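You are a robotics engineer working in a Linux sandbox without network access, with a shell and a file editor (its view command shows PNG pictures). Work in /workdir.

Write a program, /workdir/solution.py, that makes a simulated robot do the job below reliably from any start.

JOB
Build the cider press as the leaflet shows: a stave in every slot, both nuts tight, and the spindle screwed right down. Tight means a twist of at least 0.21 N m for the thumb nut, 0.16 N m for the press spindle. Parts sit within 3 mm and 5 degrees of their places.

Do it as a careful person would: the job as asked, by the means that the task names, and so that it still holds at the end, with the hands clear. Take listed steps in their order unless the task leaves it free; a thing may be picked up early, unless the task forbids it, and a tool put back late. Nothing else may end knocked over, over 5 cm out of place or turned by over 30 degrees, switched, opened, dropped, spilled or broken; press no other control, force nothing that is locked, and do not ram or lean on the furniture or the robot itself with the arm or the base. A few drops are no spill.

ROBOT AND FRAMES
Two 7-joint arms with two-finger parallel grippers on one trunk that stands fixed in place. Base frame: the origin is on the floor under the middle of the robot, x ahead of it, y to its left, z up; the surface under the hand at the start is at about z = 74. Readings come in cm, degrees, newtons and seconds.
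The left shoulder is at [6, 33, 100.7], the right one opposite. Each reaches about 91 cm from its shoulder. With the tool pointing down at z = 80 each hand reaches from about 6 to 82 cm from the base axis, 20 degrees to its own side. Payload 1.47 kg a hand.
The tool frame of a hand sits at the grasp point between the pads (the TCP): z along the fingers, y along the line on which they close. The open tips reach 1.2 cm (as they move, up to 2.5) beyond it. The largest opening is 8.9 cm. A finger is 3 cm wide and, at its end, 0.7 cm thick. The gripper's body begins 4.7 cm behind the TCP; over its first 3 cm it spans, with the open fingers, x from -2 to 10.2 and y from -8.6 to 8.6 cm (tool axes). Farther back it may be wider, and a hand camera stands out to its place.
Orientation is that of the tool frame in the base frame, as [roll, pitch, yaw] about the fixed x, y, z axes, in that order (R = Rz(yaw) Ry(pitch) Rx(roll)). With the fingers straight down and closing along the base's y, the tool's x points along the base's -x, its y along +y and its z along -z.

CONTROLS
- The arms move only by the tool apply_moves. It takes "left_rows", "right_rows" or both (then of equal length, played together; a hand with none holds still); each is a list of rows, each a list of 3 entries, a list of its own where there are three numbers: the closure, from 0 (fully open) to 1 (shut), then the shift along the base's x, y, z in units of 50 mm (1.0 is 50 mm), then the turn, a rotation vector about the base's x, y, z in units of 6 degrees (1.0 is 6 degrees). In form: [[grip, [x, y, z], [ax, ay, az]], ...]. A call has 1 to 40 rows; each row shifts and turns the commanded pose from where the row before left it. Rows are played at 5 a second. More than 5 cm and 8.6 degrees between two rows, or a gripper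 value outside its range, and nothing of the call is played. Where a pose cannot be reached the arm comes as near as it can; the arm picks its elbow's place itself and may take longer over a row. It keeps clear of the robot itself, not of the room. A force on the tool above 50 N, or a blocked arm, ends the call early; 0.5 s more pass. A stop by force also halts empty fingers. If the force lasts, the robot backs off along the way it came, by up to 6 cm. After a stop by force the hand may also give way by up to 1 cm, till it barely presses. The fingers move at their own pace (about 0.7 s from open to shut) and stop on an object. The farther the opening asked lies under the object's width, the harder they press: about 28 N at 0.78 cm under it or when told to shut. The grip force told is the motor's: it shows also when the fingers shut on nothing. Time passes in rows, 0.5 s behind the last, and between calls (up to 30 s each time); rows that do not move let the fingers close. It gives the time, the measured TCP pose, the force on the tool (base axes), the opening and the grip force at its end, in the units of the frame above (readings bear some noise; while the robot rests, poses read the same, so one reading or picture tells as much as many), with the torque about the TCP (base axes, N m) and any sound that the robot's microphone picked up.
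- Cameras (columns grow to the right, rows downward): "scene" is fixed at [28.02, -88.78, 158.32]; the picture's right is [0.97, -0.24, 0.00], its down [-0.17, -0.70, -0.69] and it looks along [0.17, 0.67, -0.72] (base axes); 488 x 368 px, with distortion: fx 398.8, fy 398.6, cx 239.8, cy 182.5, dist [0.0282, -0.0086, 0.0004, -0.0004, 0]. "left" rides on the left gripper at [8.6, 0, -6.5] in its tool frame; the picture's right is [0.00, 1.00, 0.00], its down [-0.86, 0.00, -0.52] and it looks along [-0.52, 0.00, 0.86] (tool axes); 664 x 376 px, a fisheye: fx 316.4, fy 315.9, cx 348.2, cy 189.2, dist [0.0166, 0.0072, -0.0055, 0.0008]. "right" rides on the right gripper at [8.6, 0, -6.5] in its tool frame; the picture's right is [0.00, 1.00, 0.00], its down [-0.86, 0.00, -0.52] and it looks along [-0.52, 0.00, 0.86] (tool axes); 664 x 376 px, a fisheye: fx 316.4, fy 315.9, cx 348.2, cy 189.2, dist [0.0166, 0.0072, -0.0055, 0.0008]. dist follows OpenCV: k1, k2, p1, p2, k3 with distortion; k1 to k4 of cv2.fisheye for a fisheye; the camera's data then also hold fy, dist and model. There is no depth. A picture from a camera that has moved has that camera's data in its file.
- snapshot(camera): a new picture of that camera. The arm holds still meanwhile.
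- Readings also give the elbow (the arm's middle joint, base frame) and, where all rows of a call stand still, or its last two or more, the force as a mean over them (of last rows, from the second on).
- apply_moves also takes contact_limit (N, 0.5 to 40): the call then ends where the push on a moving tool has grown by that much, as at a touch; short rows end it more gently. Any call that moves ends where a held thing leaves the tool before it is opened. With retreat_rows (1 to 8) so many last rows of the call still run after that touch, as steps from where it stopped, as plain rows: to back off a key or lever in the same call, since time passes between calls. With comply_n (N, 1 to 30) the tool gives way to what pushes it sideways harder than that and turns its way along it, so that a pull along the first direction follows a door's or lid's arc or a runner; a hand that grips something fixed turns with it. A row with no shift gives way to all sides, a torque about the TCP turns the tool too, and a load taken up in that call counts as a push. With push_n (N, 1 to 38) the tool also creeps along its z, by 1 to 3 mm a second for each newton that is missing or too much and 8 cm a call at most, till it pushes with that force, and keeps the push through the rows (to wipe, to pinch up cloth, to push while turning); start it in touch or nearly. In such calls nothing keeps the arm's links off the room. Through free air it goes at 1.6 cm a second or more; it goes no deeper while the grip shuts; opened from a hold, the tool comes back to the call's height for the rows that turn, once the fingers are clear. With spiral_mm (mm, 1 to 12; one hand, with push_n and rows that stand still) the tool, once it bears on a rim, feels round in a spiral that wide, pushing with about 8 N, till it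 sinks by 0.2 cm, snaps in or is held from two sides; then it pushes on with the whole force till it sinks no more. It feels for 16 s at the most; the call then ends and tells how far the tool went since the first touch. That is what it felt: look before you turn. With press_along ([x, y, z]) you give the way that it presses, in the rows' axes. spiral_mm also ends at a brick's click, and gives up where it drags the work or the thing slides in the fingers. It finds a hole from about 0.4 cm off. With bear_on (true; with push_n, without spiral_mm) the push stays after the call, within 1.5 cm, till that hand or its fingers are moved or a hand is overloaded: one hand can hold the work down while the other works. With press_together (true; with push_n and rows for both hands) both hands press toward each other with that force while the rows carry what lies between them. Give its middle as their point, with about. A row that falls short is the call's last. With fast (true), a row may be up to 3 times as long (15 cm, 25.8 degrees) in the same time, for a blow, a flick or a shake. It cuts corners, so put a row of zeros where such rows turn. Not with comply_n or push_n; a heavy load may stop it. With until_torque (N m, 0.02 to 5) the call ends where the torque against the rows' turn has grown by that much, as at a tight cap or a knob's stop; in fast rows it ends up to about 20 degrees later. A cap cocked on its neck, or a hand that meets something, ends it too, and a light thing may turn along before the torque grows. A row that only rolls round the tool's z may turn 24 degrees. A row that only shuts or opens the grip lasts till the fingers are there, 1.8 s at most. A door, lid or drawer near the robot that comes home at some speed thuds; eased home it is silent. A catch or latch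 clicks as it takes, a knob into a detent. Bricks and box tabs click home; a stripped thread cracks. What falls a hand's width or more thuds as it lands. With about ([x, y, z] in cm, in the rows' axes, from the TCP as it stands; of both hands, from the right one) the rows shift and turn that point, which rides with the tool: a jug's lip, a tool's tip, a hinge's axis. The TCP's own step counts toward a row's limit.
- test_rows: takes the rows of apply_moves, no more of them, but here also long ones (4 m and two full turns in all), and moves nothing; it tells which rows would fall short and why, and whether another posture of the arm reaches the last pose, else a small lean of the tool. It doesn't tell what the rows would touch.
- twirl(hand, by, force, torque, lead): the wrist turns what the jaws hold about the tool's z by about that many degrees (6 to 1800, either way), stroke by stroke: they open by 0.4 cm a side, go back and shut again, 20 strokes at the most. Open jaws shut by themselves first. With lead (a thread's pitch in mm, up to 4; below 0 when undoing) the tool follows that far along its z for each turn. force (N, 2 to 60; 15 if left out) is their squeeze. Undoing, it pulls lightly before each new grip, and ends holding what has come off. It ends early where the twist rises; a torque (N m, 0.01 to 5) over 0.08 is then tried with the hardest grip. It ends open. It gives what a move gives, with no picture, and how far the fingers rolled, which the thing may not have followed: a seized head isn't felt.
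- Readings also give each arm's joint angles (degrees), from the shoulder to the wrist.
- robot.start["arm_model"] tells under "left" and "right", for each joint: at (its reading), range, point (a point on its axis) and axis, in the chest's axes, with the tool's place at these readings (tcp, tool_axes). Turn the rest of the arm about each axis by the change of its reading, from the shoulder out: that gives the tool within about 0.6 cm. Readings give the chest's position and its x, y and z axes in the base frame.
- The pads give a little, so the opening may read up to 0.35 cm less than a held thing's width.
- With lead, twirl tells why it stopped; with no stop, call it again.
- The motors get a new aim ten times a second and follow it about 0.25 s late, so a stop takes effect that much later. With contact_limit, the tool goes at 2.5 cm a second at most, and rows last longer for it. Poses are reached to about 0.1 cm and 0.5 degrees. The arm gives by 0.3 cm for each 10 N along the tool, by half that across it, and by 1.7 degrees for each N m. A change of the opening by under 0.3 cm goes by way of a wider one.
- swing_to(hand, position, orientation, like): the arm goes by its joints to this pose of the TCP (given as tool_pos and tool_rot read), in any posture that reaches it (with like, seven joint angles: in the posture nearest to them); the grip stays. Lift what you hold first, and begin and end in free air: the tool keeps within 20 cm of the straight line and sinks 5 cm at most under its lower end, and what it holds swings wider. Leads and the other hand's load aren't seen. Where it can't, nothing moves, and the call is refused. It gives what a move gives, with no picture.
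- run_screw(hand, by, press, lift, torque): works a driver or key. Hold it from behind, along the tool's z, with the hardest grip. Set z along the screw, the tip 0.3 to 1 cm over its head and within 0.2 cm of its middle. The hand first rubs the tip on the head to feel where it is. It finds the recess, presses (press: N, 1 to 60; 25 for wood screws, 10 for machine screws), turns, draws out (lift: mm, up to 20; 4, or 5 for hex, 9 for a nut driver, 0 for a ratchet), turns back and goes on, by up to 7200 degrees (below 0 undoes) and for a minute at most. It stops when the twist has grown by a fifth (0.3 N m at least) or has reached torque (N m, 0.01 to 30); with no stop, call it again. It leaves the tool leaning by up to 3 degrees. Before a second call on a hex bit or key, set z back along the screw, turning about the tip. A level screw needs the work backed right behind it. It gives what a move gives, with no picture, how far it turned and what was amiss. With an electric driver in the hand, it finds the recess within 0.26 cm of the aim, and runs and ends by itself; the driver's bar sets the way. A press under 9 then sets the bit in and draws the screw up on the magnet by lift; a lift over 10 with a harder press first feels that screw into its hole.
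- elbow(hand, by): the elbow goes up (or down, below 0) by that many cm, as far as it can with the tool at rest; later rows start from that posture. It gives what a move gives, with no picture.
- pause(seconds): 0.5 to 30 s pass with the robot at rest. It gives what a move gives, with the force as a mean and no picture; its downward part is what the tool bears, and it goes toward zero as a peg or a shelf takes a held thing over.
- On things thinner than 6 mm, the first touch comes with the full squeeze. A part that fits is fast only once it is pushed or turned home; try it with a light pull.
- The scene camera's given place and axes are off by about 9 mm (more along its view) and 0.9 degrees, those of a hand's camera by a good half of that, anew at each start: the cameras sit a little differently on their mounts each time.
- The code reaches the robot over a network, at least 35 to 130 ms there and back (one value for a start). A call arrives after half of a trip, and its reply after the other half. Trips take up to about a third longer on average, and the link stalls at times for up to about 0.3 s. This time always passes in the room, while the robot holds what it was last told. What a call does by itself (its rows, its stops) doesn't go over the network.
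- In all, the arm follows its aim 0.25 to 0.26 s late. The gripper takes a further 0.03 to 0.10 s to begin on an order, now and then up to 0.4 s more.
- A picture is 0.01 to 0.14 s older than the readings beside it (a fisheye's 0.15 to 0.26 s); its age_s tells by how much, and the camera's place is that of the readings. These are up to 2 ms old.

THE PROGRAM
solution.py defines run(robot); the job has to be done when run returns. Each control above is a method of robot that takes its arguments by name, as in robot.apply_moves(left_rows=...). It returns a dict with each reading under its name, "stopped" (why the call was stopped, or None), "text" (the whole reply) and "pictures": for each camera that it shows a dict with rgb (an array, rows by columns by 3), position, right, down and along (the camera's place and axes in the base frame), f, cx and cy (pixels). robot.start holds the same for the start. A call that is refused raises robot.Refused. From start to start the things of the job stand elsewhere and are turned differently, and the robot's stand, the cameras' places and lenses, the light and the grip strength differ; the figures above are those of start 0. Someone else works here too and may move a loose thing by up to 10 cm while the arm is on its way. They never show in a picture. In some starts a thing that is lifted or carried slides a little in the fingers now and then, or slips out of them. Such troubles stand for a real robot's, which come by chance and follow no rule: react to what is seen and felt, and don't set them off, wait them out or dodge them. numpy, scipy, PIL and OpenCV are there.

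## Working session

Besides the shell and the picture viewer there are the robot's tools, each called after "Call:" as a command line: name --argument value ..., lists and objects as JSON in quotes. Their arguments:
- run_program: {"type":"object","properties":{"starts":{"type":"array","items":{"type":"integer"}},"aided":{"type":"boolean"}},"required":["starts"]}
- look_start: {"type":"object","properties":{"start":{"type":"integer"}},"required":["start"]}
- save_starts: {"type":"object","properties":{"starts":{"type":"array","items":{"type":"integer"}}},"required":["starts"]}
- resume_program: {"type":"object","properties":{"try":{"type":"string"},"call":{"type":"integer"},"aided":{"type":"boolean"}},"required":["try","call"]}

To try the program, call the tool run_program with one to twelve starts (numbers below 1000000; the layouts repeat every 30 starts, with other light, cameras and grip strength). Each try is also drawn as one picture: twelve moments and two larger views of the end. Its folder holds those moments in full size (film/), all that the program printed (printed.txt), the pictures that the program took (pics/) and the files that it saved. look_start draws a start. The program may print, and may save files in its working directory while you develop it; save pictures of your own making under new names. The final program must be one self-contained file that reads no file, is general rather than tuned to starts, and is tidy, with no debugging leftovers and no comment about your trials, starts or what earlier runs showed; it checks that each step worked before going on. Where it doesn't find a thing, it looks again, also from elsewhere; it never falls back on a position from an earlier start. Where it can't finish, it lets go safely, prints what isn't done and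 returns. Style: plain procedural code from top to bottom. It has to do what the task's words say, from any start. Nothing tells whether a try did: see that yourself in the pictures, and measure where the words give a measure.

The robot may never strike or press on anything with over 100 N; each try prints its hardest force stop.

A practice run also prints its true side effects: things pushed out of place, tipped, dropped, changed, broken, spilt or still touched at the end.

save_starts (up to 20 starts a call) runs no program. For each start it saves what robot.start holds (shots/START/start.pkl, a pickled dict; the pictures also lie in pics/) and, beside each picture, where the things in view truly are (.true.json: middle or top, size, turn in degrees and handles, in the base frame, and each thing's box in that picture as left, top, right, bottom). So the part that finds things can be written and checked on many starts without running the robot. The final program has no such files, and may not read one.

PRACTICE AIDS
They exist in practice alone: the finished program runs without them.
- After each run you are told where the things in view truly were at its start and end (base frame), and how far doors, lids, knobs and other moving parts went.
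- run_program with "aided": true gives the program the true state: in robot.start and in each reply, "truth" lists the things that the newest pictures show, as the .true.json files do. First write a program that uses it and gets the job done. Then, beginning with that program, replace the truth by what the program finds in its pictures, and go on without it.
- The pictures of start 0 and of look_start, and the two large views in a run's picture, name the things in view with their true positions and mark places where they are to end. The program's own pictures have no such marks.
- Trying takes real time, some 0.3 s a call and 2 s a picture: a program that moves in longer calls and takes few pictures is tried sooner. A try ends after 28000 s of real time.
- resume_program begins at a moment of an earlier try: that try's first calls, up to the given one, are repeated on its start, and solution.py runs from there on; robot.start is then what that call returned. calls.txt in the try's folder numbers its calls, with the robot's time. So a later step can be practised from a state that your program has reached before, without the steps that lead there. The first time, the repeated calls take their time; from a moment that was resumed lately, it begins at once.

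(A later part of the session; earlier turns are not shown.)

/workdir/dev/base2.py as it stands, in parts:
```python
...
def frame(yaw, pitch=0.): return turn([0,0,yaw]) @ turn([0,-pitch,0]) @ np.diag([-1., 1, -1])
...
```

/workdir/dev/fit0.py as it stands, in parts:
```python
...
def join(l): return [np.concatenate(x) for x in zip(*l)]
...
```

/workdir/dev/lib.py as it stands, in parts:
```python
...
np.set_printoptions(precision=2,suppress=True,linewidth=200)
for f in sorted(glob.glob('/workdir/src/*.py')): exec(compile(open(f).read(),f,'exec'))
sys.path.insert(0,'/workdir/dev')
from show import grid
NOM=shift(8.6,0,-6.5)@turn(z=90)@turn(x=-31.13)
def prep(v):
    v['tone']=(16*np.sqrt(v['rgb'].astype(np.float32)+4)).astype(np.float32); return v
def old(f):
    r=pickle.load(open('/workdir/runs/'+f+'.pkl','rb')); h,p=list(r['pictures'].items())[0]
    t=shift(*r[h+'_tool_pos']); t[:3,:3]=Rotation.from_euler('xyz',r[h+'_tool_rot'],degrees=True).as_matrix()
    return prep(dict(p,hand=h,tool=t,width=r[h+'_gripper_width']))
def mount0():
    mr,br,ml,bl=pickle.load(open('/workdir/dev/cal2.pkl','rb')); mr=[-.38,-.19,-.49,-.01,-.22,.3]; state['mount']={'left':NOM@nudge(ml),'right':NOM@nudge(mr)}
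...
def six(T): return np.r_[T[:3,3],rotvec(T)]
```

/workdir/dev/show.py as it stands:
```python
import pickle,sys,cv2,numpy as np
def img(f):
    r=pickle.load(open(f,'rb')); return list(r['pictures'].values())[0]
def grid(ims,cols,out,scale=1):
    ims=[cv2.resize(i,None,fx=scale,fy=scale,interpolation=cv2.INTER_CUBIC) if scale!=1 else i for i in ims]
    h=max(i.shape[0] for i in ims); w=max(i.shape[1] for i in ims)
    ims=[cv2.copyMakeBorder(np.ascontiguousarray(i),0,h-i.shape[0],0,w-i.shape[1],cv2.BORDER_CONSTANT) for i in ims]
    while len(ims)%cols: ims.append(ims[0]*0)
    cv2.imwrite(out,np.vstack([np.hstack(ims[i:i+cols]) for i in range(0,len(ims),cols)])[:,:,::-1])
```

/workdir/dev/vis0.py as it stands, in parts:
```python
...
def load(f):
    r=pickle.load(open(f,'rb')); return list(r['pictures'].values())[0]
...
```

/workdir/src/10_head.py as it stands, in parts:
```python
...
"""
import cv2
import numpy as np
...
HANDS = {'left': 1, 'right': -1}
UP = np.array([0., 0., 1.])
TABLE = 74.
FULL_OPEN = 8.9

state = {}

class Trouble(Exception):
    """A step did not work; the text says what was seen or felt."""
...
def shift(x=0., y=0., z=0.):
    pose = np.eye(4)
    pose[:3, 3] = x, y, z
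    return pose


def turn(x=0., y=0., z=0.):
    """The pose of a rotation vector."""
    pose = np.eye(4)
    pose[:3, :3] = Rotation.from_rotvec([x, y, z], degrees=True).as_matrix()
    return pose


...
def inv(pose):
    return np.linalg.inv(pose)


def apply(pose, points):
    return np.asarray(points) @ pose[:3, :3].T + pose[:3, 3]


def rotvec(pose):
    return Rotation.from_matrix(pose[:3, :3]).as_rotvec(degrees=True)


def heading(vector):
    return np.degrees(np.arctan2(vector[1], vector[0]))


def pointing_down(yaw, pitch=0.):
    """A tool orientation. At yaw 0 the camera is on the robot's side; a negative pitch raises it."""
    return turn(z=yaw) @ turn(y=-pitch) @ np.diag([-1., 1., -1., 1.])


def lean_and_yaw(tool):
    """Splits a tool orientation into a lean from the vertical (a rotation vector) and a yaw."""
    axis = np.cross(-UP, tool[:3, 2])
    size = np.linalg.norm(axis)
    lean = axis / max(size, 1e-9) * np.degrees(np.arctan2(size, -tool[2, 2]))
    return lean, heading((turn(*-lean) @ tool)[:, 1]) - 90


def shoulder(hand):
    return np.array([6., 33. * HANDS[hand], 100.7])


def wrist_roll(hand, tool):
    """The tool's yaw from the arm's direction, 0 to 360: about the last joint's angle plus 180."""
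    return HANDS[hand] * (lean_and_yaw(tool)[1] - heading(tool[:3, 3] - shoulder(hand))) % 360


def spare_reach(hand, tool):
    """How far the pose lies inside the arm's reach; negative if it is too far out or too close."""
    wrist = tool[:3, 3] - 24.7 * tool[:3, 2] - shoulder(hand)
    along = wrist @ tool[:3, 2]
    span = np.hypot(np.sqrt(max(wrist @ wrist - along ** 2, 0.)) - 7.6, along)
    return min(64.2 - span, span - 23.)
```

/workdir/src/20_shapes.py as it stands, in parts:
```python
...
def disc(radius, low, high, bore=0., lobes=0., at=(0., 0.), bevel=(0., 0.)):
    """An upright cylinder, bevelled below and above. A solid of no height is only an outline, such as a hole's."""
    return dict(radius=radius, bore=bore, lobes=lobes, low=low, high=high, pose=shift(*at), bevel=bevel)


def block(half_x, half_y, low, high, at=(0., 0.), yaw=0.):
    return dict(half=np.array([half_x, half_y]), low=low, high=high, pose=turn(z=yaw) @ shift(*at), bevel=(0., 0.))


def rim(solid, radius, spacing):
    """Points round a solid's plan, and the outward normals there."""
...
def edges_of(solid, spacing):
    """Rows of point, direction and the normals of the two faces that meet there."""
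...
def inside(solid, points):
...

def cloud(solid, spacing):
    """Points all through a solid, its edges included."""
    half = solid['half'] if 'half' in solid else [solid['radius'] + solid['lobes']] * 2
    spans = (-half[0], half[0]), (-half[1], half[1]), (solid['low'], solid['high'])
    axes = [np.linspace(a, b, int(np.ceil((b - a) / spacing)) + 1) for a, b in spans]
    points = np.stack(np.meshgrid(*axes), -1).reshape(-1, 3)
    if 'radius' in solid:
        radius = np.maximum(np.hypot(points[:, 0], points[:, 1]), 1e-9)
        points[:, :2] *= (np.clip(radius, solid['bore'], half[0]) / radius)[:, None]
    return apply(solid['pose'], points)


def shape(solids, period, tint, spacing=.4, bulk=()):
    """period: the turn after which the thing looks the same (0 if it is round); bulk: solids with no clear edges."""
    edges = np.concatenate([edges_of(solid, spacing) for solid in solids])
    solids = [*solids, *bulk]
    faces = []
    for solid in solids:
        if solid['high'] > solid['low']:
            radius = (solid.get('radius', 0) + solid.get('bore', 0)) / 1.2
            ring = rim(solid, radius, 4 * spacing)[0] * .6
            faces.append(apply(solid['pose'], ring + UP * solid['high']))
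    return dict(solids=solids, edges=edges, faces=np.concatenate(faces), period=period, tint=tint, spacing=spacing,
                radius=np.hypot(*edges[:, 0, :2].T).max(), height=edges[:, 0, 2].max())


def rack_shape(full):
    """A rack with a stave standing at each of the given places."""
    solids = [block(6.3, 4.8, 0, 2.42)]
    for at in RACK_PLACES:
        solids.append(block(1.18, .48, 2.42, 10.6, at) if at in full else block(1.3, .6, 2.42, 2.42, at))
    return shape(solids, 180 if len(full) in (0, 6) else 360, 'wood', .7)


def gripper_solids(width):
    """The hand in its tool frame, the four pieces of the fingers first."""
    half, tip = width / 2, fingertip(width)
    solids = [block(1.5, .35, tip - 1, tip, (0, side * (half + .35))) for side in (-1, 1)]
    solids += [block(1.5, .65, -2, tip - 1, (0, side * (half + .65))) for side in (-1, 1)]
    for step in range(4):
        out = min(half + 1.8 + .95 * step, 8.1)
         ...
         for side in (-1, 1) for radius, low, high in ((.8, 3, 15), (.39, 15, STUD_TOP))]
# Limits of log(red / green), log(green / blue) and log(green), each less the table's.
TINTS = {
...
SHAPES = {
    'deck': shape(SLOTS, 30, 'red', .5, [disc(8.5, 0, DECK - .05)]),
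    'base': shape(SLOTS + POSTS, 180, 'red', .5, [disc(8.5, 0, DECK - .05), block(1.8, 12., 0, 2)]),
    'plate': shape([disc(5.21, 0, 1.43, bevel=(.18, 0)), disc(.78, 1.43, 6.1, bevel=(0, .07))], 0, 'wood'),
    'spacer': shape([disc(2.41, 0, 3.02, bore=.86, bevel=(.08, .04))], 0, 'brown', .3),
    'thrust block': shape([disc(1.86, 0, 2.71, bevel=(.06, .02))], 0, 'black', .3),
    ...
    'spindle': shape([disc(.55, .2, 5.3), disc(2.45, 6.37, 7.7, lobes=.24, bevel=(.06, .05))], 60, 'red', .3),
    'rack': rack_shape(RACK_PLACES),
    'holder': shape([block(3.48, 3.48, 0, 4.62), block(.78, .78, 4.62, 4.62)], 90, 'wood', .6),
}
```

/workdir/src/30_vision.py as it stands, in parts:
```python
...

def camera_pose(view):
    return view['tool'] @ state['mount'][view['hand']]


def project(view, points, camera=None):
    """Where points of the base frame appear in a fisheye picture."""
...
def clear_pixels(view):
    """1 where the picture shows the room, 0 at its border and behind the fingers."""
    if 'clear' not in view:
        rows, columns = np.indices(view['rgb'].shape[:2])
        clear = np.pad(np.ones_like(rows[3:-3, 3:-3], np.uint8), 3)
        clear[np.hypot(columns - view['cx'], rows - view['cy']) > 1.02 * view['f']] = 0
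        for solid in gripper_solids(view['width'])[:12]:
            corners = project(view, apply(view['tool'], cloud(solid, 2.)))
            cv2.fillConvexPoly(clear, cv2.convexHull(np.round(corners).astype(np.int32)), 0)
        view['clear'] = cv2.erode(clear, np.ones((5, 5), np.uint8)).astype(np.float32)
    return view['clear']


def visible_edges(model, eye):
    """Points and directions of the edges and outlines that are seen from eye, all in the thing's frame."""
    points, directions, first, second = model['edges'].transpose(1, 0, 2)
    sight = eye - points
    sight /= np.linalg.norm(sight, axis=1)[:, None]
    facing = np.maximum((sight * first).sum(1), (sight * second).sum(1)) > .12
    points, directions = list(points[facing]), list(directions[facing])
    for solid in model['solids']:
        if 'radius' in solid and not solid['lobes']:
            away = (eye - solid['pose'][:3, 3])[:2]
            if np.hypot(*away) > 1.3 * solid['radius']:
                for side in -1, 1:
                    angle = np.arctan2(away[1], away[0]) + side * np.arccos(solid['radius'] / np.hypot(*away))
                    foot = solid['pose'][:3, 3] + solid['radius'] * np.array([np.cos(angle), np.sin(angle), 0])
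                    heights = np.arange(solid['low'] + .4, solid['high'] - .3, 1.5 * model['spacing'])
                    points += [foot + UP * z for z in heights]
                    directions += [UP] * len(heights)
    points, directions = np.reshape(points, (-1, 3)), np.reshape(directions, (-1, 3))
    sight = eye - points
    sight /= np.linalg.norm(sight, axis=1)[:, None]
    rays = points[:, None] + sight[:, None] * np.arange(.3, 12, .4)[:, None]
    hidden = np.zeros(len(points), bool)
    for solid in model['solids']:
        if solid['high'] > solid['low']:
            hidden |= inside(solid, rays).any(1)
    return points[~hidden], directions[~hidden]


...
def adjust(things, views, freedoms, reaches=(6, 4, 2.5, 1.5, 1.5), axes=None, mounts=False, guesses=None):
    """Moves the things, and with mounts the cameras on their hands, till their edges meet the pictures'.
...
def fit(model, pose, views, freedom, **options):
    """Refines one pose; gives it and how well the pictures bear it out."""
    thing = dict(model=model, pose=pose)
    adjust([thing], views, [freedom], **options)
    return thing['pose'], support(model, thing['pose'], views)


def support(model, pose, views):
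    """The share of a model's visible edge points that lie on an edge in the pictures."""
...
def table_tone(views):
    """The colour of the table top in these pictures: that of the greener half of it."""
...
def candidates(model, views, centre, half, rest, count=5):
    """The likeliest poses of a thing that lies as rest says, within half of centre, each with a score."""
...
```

View /workdir/view/a.png

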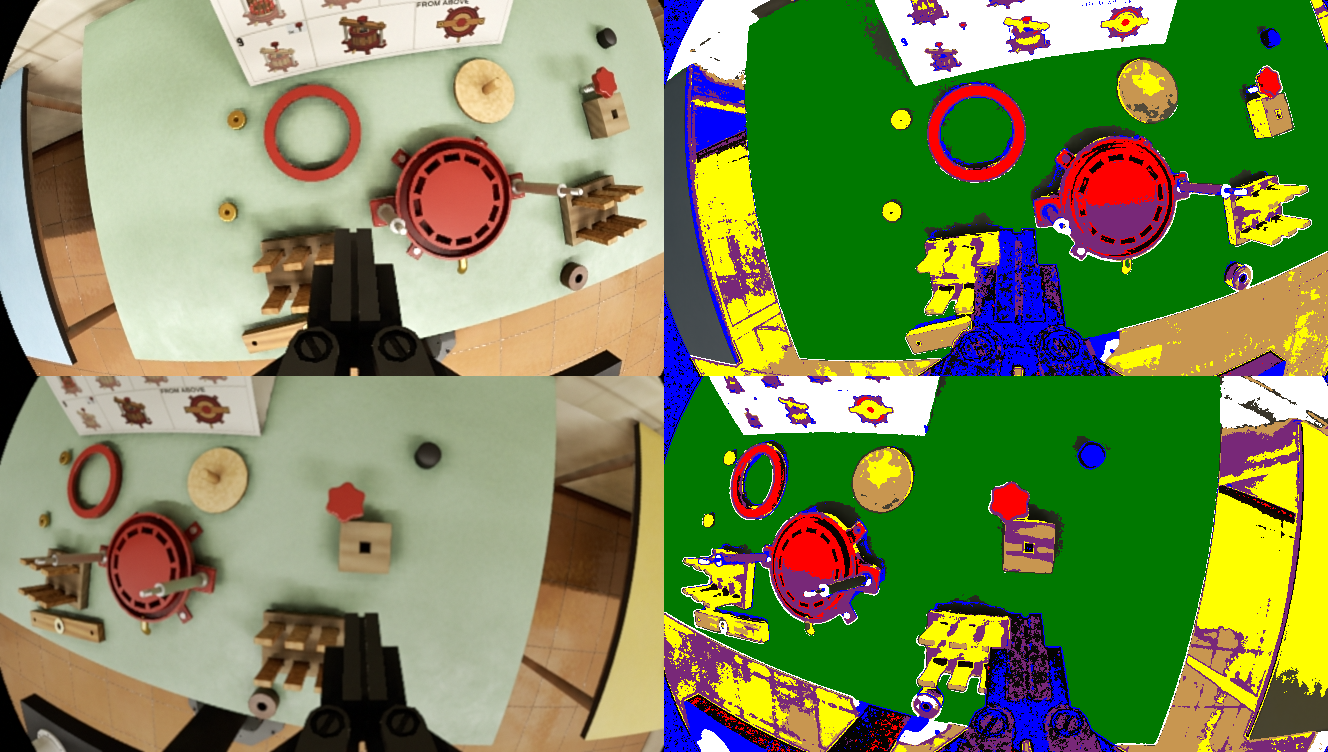

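View /workdir/view/b.png

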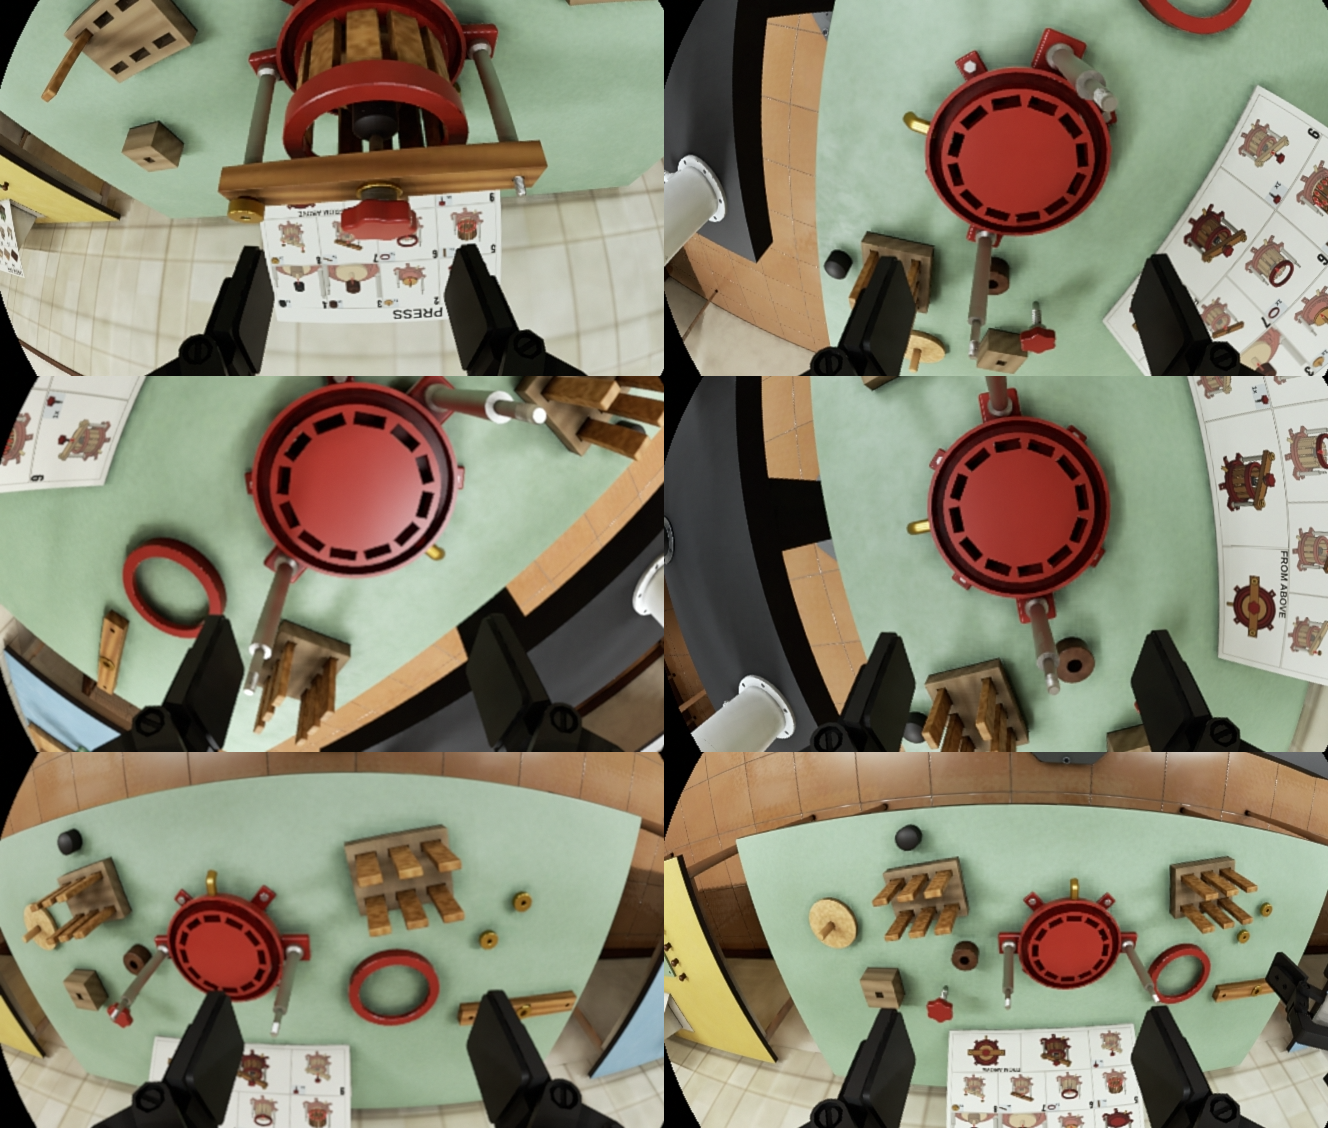

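```bash
cd /workdir; cat > /tmp/b.py <<'E'
exec(open('/workdir/dev/lib.py').read())
mount0()
vs=[old('014_start0/side'),old('007_start0/r2'),old('007_start0/l3'),old('007_start0/r8')]
obs=[(1,(591,87),(1,0)),(1,(440,321),(-1,0)),(0,(277,321),(-1,1)),(2,(105,485-376),(1,0)),(3,(1219-664,656-376),(-1,0))]
def P(x,s,t): return apply(shift(x[0],x[1],74.1)@turn(z=x[2])@turn(y=-x[3]),[t*x[5],s*x[4],0])
s=least_squares(lambda x:np.r_[np.concatenate([project(vs[i],P(x,*c))-uv for i,uv,c in obs]),project(vs[0],P(x,1,1))[1]-322],[76,-10,0,60,20,28]); print(s.x,s.fun)
E
python3 /tmp/b.py
```

```text
[ 77.45 -13.39   2.42  61.91  21.15  30.98] [-0.32 -2.39 -0.34 -1.1   0.02  4.14 -0.04 -2.78  0.41  0.69 -3.74]
```

```bash
cd /workdir; python3 - <<'E'
s=open('src/20_shapes.py').read()
a=s.index('def cloud(')
s=s[:a]+'''def cloud(solid, spacing):
    """Points all through a solid, its edges included."""
    half = solid['half'] if 'half' in solid else [solid['radius'] + solid['lobes']] * 2
    spans = (-half[0], half[0]), (-half[1], half[1]), (solid['low'], solid['high'])
    fewest = (2, 2, 2) if 'half' in solid else (7, 7, 2)
    axes = [np.linspace(a, b, int(np.clip((b - a) / spacing + 2, least, 20))) for (a, b), least in zip(spans, fewest)]
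    points = np.stack(np.meshgrid(*axes), -1).reshape(-1, 3)
    if 'radius' in solid:
        radius = np.maximum(np.hypot(points[:, 0], points[:, 1]), 1e-9)
        points[:, :2] *= (np.minimum(radius, half[0]) / radius)[:, None]
    return apply(solid['pose'], points)


def shape(solids, period, tint, spacing=.4, bulk=()):
    """period: the turn after which the thing looks the same (0 if it is round); bulk: solids with no clear edges."""
    edges = np.concatenate([edges_of(solid, spacing) for solid in solids])
    solids = [solid for solid in (*solids, *bulk) if solid['high'] > solid['low']]
    faces = []
    for solid in solids:
        ring = .6 * rim(solid, (solid.get('radius', 0) + solid.get('bore', 0)) / 1.2, 4 * spacing)[0]
        faces.append(apply(solid['pose'], ring + UP * solid['high']))
    return dict(solids=solids, edges=edges, faces=np.concatenate(faces), period=period, tint=tint, spacing=spacing,
                clouds=[cloud(solid, 1.3) for solid in solids], radius=np.hypot(*edges[:, 0, :2].T).max(),
                height=edges[:, 0, 2].max())


def rack_shape(full):
    """A rack with a stave standing at each of the given places."""
    solids = [block(6.3, 4.8, 0, 2.42)]
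    for at in RACK_PLACES:
        solids.append(block(1.18, .48, 2.42, 10.6, at) if at in full else block(1.3, .6, 2.42, 2.42, at))
    return shape(solids, 180 if len(full) in (0, 6) else 360, 'wood', .7)


def leaflet_shape():
    """The sloping sheet; as an obstacle it is a flight of steps."""
    sheet = dict(block(15., 21., -.1, 0), pose=turn(y=-61) @ shift(15.))
    steps = [block(13 - 1.2 * k, 21.3, 0, 4.45 * (k + 1), (13 + 1.2 * k, 0)) for k in range(6)]
    return dict(shape([sheet], 360, 'white', 1.5), clouds=[cloud(step, 30.) for step in steps])


def fingertip(width):
    """How far the tips reach beyond the TCP at this opening."""
    return np.sqrt(5.5 ** 2 - (width / 2 - .9) ** 2) - 3


def finger_solids(width):
    tip = fingertip(width)
    return [block(1.5, thick / 2, low, high, (0, side * (width + thick) / 2))
            for side in (-1, 1) for thick, low, high in ((.7, tip - 1, tip), (1.3, -2, tip - 1))]


def knuckle_solids(width):
    return [block(.8, .5, -6, -1.9 - .65 * step, (0, side * min(width / 2 + 1.8 + .95 * step, 8.1)))
            for side in (-1, 1) for step in range(4)]


HAND_BODY = [block(2.3, 5.2, -8.5, -4.7), block(3.7, 5.2, -15, -8.5), block(1.3, 1.7, -15, -8.5, (-4.3, 0)),
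             block(4.4, 2., -10, -6., (6.8, 0)), disc(5.5, -28, -15)]
CAMERA_MOUNT = shift(8.6, 0, -6.5) @ turn(z=90) @ turn(x=-31.13)
DECK = 4.8
POST = 10.4
STUD_TOP = 18.6
RACK_PLACES = [(x, y) for y in (-2.9, 2.9) for x in (-4., 0., 4.)]
SLOTS = [block(.52, 1.22, DECK, DECK, (6, 0), 30 * k) for k in range(12)]
POSTS = [disc(radius, low, high, at=(0, side * POST))
         for side in (-1, 1) for radius, low, high in ((.8, 3, 15), (.39, 15, STUD_TOP))]
CASTING = [disc(8.5, 0, DECK - .05), block(1.9, 12., 0, 2.5), block(12.5, .8, 0, 3.5)]
CASTING += [block(10.5, 1., 0, 1.5, yaw=yaw) for yaw in (-37, 37)]
'''+s[s.index('# Limits of log'):]
a=s.index("    'deck':"); b=s.index("    'plate':")
s=s[:a]+"""    'deck': shape(SLOTS, 30, 'red', .5, CASTING[:1]),
    'base': shape(SLOTS + POSTS, 180, 'red', .5, CASTING),
    'leaflet': leaflet_shape(),
"""+s[b:]
s=s.replace("""    'hoop':""","""    'stave top': shape([block(1.18, .48, 6.5, 9.6)], 180, 'wood', .22),
    'hoop':""")
s=s.replace("rack_shape(RACK_PLACES),\n","rack_shape(RACK_PLACES),\n    'arm base': shape([disc(9., 0, 38)], 0, 'white', 3.),\n")
open('src/20_shapes.py','w').write(s)
s=open('src/30_vision.py').read()
s=s.replace("for solid in gripper_solids(view['width'])[:12]:","for solid in finger_solids(view['width']) + knuckle_solids(view['width']):")
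s=s.replace('''        if solid['high'] > solid['low']:
            hidden |= inside(solid, rays).any(1)''','''        hidden |= inside(solid, rays).any(1)''')
s=s.replace('''def camera_pose(view):''','''def look(hand):
    """A picture from a hand at rest, with what is needed to measure in it."""
    picture = call('snapshot', camera=hand)['pictures'][hand]
    view = dict(picture, hand=hand, tool=tool_pose(hand), width=opening(hand))
    dev_keep(view)  # DEV
    return dict(view, tone=16 * np.sqrt(picture['rgb'].astype(np.float32) + 4))


def camera_pose(view):''')
open('src/30_vision.py','w').write(s)
E
cat > src/25_motion.py <<'E'

# ---------------------------------------------------------------- room to move

def height_map(margin, without=()):
    """The height of whatever stands on the table, grown by margin, in cells of a millimetre."""
    heights = np.full((1500, 2000), TABLE, np.float32)
    clouds = [apply(thing['pose'], points) for thing in state['things']
              if not any(thing is other for other in without) for points in thing['model']['clouds']]
    for points in sorted(clouds, key=lambda points: points[:, 2].max()):
        outline = cv2.convexHull(np.round(points[:, 1::-1] * 10 + [1000, 100]).astype(np.int32))
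        top = float(points[:, 2].max())
        cv2.fillConvexPoly(heights, outline, top)
        cv2.polylines(heights, [outline], True, top, max(1, int(20 * margin)))
    return heights + margin


def lift_needed(heights, pose, points):
    """How far points that ride with the pose must rise to be above the map; below 0 if they are."""
    points = apply(pose, points)
    cells = np.clip(points[:, :2] * 10 + [100.5, 1000.5], 0, [1499, 1999]).astype(int)
    return (heights[cells[:, 0], cells[:, 1]] - points[:, 2]).max()


def hand_points(*widths):
    """Points of the fingers and of the rest of the hand at these openings, in the tool frame."""
    fingers = [cloud(solid, .4) for width in widths for solid in finger_solids(width)]
    knuckles = [cloud(solid, 1.) for width in widths for solid in knuckle_solids(width)]
    return np.concatenate(fingers), np.concatenate(knuckles + [cloud(solid, 1.4) for solid in HAND_BODY])


def load_points(part, grip):
    return apply(grip, np.concatenate(part['model']['clouds']))


def sweep(hand, start, end, roll):
    """Poses from start to end, turning the way that the wrist's range allows; roll is the wrist's at the start."""
    side = HANDS[hand]
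    (lean, yaw), end_lean = lean_and_yaw(start), lean_and_yaw(end)[0]
    yaw += side * 360 * round((roll - side * (yaw - heading(start[:3, 3] - shoulder(hand)))) / 360)
    end_yaw = heading(end[:3, 3] - shoulder(hand)) + side * wrist_roll(hand, end)
    turning = np.hypot(end_yaw - yaw, np.linalg.norm(end_lean - lean))
    count = int(max(np.linalg.norm((end - start)[:3, 3]) / 1.3, turning / 4)) + 2
    return [shift(*(start + (end - start) * t)[:3, 3]) @ turn(*(lean + (end_lean - lean) * t))
            @ pointing_down(yaw + (end_yaw - yaw) * t) for t in np.linspace(0, 1, count)]


def route(hand, start, end, roll, heights, points):
    """The lowest arch from over start to over end that clears the map, or None if it is out of reach."""
    poses = sweep(hand, start, end, roll)
    levels = np.array([pose[2, 3] + max(lift_needed(heights, pose, points), 0) for pose in poses])
    levels[1:-1] = ndimage.maximum_filter1d(levels, 5)[1:-1]
    levels = np.minimum(np.maximum.accumulate(levels), np.maximum.accumulate(levels[::-1])[::-1])
    poses = [shift(z=level - pose[2, 3]) @ pose for level, pose in zip(levels, poses)]
    return poses if min(spare_reach(hand, pose) for pose in poses) > -.5 else None


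# ---------------------------------------------------------------- moving

def call(name, **arguments):
    reply = getattr(state['robot'], name)(**arguments)
    state['now'].update(reply)
    return reply


def tool_pose(hand):
    pose = shift(*state['now'][hand + '_tool_pos'])
    pose[:3, :3] = Rotation.from_euler('xyz', state['now'][hand + '_tool_rot'], degrees=True).as_matrix()
    return pose


def opening(hand):
    return state['now'][hand + '_gripper_width']


def still_rows(hand, count):
    return {hand + '_rows': [[state['closure'][hand], [0, 0, 0], [0, 0, 0]]] * count}


def set_fingers(hand, width):
    state['closure'][hand] = float(np.clip(1 - width / FULL_OPEN, 0, 1))
    call('apply_moves', **still_rows(hand, 3))


def move(hand, poses, step=4., rest=0, **options):
    """Takes the tool through the poses, step cm a row at most; gives the reason if it was stopped."""
    rows, last = [], tool_pose(hand)
    for pose in poses:
        way, angle = (pose - last)[:3, 3], rotvec(pose @ inv(last))
        count = int(max(np.linalg.norm(way) / step, np.linalg.norm(angle) / 8.2)) + 1
        rows += [[state['closure'][hand], list(way / count / 5), list(angle / count / 6)]] * count
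        last = pose
    rows += still_rows(hand, rest)[hand + '_rows']
    for first in range(0, len(rows), 40):
        stopped = call('apply_moves', **{hand + '_rows': rows[first:first + 40]}, **options)['stopped']
        if stopped:
            dev_note('stopped', stopped[:110])  # DEV
            return stopped
    return None


def rise(hand, height, **options):
    return move(hand, [shift(z=height) @ tool_pose(hand)], **options)


def travel(hand, target):
    """Goes over everything to the target, or to the lowest clear pose above it."""
    for other in HANDS:
        if other != hand and not state['parked'][other]:
            park(other)
    state['parked'][hand] = False
    held = state['held'].get(hand)
    points = np.concatenate([*hand_points(opening(hand)), *([load_points(held, held['grip'])] if held else [])])
    heights = height_map(TRAVEL_MARGIN, without=[held])
    roll = state['now'][hand + '_joint angles'][6] + 180
    poses = route(hand, tool_pose(hand), target, roll, heights, points)
    if poses is None:
        middle = shift(48, 22 * HANDS[hand], 100) @ pointing_down(180, 0)
        first = route(hand, tool_pose(hand), middle, roll, heights, points)
        second = first and route(hand, first[-1], target, wrist_roll(hand, middle), heights, points)
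        if not second:
            raise Trouble('no clear way for the %s hand' % hand)
        poses = first + second
    stopped = poses[0][2, 3] > tool_pose(hand)[2, 3] + .3 and move(hand, poses[:1], step=2.)
    stopped = stopped or move(hand, poses[2:-1:2] + poses[-1:], rest=3)
    if stopped:
        raise Trouble('the %s hand was stopped on its way: %s' % (hand, stopped))
    if np.linalg.norm((tool_pose(hand) - poses[-1])[:3, 3]) > 1.5:
        raise Trouble('the %s hand fell short of its aim' % hand)


def park(hand):
    state['parked'] = dict.fromkeys(HANDS, True)
    travel(hand, shift(26, 50 * HANDS[hand], 112) @ pointing_down(130 * HANDS[hand]))
    state['parked'][hand] = True

E
python3 - <<'E'
s=open('/workdir/src/25_motion.py').read()
s=s.replace('''    for other in HANDS:
        if other != hand and not state['parked'][other]:
            park(other)
    state['parked'][hand] = False
''','')
a=s.index('def park(')
s=s[:a]+'''def park(hand):
    travel(hand, shift(26, 50 * HANDS[hand], 112) @ pointing_down(130 * HANDS[hand]))
    state['out'].discard(hand)


def use(hand):
    """Clears the table of the other hand."""
    for other in state['out'] - {hand}:
        park(other)
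    state['out'].add(hand)

'''
open('/workdir/src/25_motion.py','w').write(s)
s=open('/workdir/src/10_head.py').read()
s=s.replace("FULL_OPEN = 8.9\n","FULL_OPEN = 8.9\nTRAVEL_MARGIN = 1.3\n")
open('/workdir/src/10_head.py','w').write(s)
E
cat > src/40_survey.py <<'E'

# ---------------------------------------------------------------- finding things

ON_TABLE = shift(z=TABLE)
INVENTORY = ['leaflet', 'rack', 'rack', 'beam', 'hoop', 'plate', 'spindle', 'spacer', 'thrust block', 'nut', 'nut']


def add_thing(kind, pose, **more):
    thing = dict(kind=kind, model=SHAPES[kind], pose=pose, **more)
    state['things'].append(thing)
    return thing


def flat_freedom(model, shifted=1., turned=3.):
    return [shifted, shifted, 0, 0, 0, turned if model['period'] else 0]


def find(model, views, centre=(58, -5), half=(42, 68), rest=ON_TABLE, own=()):
    """The pose of a thing in the pictures, at a place that no other known thing takes; None if there is none."""
    taken = [thing for thing in state['things'] if not any(thing is other for other in own)]
    best, found = .5, None
    for score, pose in candidates(model, views, centre, half, rest):
        middle = apply(pose, [0, 0, min(model['height'] / 2, 1.5)])
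        if score < .2 or any(inside(solid, apply(inv(thing['pose']), middle))
                             for thing in taken for solid in thing['model']['solids']):
            continue
        pose, borne = fit(model, pose, views, flat_freedom(model), axes=shift(*pose[:3, 3]), reaches=(5, 3, 2, 1.5))
        dev_note('  candidate', round(score, 2), round(borne, 2), pose[:3, 3])  # DEV
        if borne > best:
            best, found = borne, pose
    return found


def overview(turn_number=0):
    """Pictures of the whole table from both hands; each further turn takes them from other places."""
    views = []
    for hand in sorted(HANDS, key=lambda hand: hand not in state['out']):
        use(hand)
        set_fingers(hand, 0)
        for x, y in (44, 40), (67, 38), (65, 10), (44, 10):
            x, y = x - 5 * (turn_number % 2), y + 7 * min(turn_number, 1) * (-1) ** turn_number
            travel(hand, shift(x, y * HANDS[hand], 112) @ pointing_down(180 - 10 * HANDS[hand], -28))
            views.append(look(hand))
    return views


def find_base(views):
    """Finds the base by its slots, and sets the cameras' mounts roughly right on it."""
    deck = dict(model=SHAPES['deck'], pose=candidates(SHAPES['deck'], views, (58, 0), (32, 35), ON_TABLE)[0][1])
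    guesses = [find(deck['model'], [view], deck['pose'][:2, 3], (2.5, 2.5)) for view in views]
    showing = [view for view, guess in zip(views, guesses) if guess is not None]
    if {view['hand'] for view in showing} != set(HANDS):
        return None
    guesses = [guess @ turn(z=30 * round(rotvec(inv(guess) @ deck['pose'])[2] / 30))
               for guess in guesses if guess is not None]
    adjust([deck], showing, [flat_freedom(deck['model'])], (2.5, 4, 3, 2, 1.5), mounts=True, guesses=guesses)
    poses = [deck['pose'] @ turn(z=yaw) for yaw in range(-90, 90, 30)]
    return add_thing('base', max(poses, key=lambda pose: support(SHAPES['base'], pose, views)))


def close_views(hand):
    """Pictures of the deck from near by and from all round, for the calibration of this hand's camera."""
    use(hand)
    deck = apply(state['base']['pose'], [0, 0, DECK])
    heights, points = height_map(2.), np.concatenate(hand_points(0))
    views = []
    for roll in 310, 245, 180, 115, 50:
        yaw = heading(deck - shoulder(hand)) + HANDS[hand] * roll
        for distance, pitch in itertools.product((19, 23, 27, 31), (0, -15, 15, -30)):
            tool = pointing_down(yaw, pitch)
            tool = shift(*(deck - apply(tool @ CAMERA_MOUNT, [0, -.15 * distance, distance]))) @ tool
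            if spare_reach(hand, tool) > 1 and lift_needed(heights, tool, points) < 0:
                travel(hand, tool)
                views.append(look(hand))
                break
    return views


def survey():
    """Finds everything on the table and calibrates both hand cameras on it."""
    missing = list(INVENTORY)
    for turn_number in range(3):
        views = overview(turn_number)
        state['table tone'] = {hand: table_tone([view for view in views if view['hand'] == hand]) for hand in HANDS}
        state['base'] = state['base'] or find_base(views)
        if state['base']:
            for kind in list(missing):
                dev_note('find', kind)  # DEV
                pose = find(SHAPES[kind], views, *(((80, 0), (25, 25)) if kind == 'leaflet' else ()))
                if pose is not None:
                    add_thing(kind, pose)
                    missing.remove(kind)
            if not missing:
                break
    else:
        raise Trouble('not found: ' + (', '.join(missing) if state['base'] else 'the base'))
    holder = find(SHAPES['holder'], views)
    if holder is not None:
        add_thing('holder', holder)
    for hand in sorted(HANDS, key=lambda hand: hand not in state['out']):
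        views += close_views(hand)
    marks = [thing for thing in state['things'] if thing['kind'] not in ('arm base', 'leaflet')]
    adjust(marks, views, [flat_freedom(thing['model']) for thing in marks], (6, 4, 3, 2, 1.5, 1.5), mounts=True)
    dev_note('mounts', [np.r_[(inv(CAMERA_MOUNT) @ m)[:3, 3], rotvec(inv(CAMERA_MOUNT) @ m)] for m in state['mount'].values()])  # DEV
    dev_note('things', [(t['kind'], np.r_[t['pose'][:2, 3], rotvec(t['pose'])[2]], round(support(t['model'], t['pose'], views), 2)) for t in state['things'][2:]])  # DEV
    if support(SHAPES['base'], state['base']['pose'], views) < .6:
        raise Trouble('the pictures of the base do not agree')
    for rack in [thing for thing in marks if thing['kind'] == 'rack']:
        rack['model'] = rack_shape([])
        for at in RACK_PLACES:
            add_thing('stave', rack['pose'] @ shift(*at, 1.), rack=rack, at=at)

E
cat > src/05_dev.txt <<'E'

import pickle, os
np.set_printoptions(precision=2, suppress=True, linewidth=250, legacy='1.25')
_views = []
def dev_note(*words):
    print('[%d %.0fs]' % (state.get('calls', 0), state['now'].get('time_s', 0)), *words)
def dev_keep(view):
    _views.append(1)
    pickle.dump(dict(view, mount=dict(state['mount'])), open('v%03d.pkl' % len(_views), 'wb'))
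    dev_note('picture', len(_views))
E
cat > src/90_run.py <<'E'

def run(robot):
    state.clear()
    state.update(robot=robot, now=dict(robot.start), things=[], base=None, held={}, out=set(HANDS),
                 closure=dict.fromkeys(HANDS, 0.), mount=dict.fromkeys(HANDS, CAMERA_MOUNT))
    for hand in HANDS:
        add_thing('arm base', shift(*shoulder(hand)[:2], TABLE))
    survey()
    pickle.dump(dict(things=[(t['kind'], t['pose']) for t in state['things']], mount=state['mount']), open('world.pkl', 'wb'))  # DEV
E
sed -i 's/^import cv2$/import itertools\n\nimport cv2/' src/10_head.py
cat > dev/build.py <<'E'
import glob,sys,re
final=len(sys.argv)>1 and sys.argv[1]=='final'
parts=[open(f).read() for f in sorted(glob.glob('/workdir/src/*.py'))]
if not final: parts.insert(1,open('/workdir/src/05_dev.txt').read())
s=''.join(parts)
if final: s=''.join(l for l in s.splitlines(True) if '# DEV' not in l)
else: s=s.replace("    state['now'].update(reply)\n","    state['now'].update(reply)\n    state['calls'] = state.get('calls', 0) + 1\n")
open('/workdir/solution.py','w').write(s); compile(s,'s','exec'); print(len(s.splitlines()),'lines')
E
python3 - <<'E'
s=open('/workdir/dev/lib.py').read()
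s=s.replace("sys.path.insert","def dev_note(*a): print(*a)\ndef dev_keep(v): pass\nnp.set_printoptions(legacy='1.25')\nsys.path.insert")
s+='''def load(run,n):
    v=prep(pickle.load(open(glob.glob('/workdir/runs/%s*/v%03d.pkl'%(run,n))[0],'rb'))); state['mount']=dict(v['mount']); return v
'''
open('/workdir/dev/lib.py','w').write(s)
E
cat > /tmp/a.py <<'E'
exec(open('/workdir/dev/lib.py').read())
state.update(mount={'left':NOM,'right':NOM},things=[])
V=[prep(v) for v in pickle.load(open('/workdir/runs/016_start20/survey.pkl','rb'))]
state['table tone']={h:table_tone([v for v in V if v['hand']==h]) for h in HANDS}
t=time.time(); b=find_base(V); print(six(b['pose']),time.time()-t)
print(find(SHAPES['leaflet'],V,(80,0),(25,25)),time.time()-t)
E
python3 /tmp/a.py; python3 dev/build.py
```

```text
  candidate 0.65 0.83 [63.95 -5.71 74.  ]
  candidate 0.72 0.83 [63.63 -5.83 74.  ]
  candidate 0.26 0.46 [63.02 -7.39 74.  ]
  candidate 0.93 0.81 [63.52 -5.39 74.  ]
  candidate 0.3 0.33 [61.69 -5.07 74.  ]
  candidate 0.93 0.97 [63.76 -5.3  74.  ]
  candidate 0.6 0.81 [63.55 -5.82 74.  ]
  candidate 0.66 0.63 [63.79 -5.89 74.  ]
  candidate 0.26 0.31 [62.29 -6.76 74.  ]
  candidate 0.54 0.62 [63.71 -5.6  74.  ]
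  candidate 0.93 0.92 [63.64 -5.62 74.  ]
  candidate 0.3 0.29 [62.06 -4.68 74.  ]
  candidate 0.29 0.28 [63.77 -7.35 74.  ]
[63.59 -5.3  74.    0.    0.   -0.05] 2.2537055015563965
None 4.337106466293335
734 lines
```

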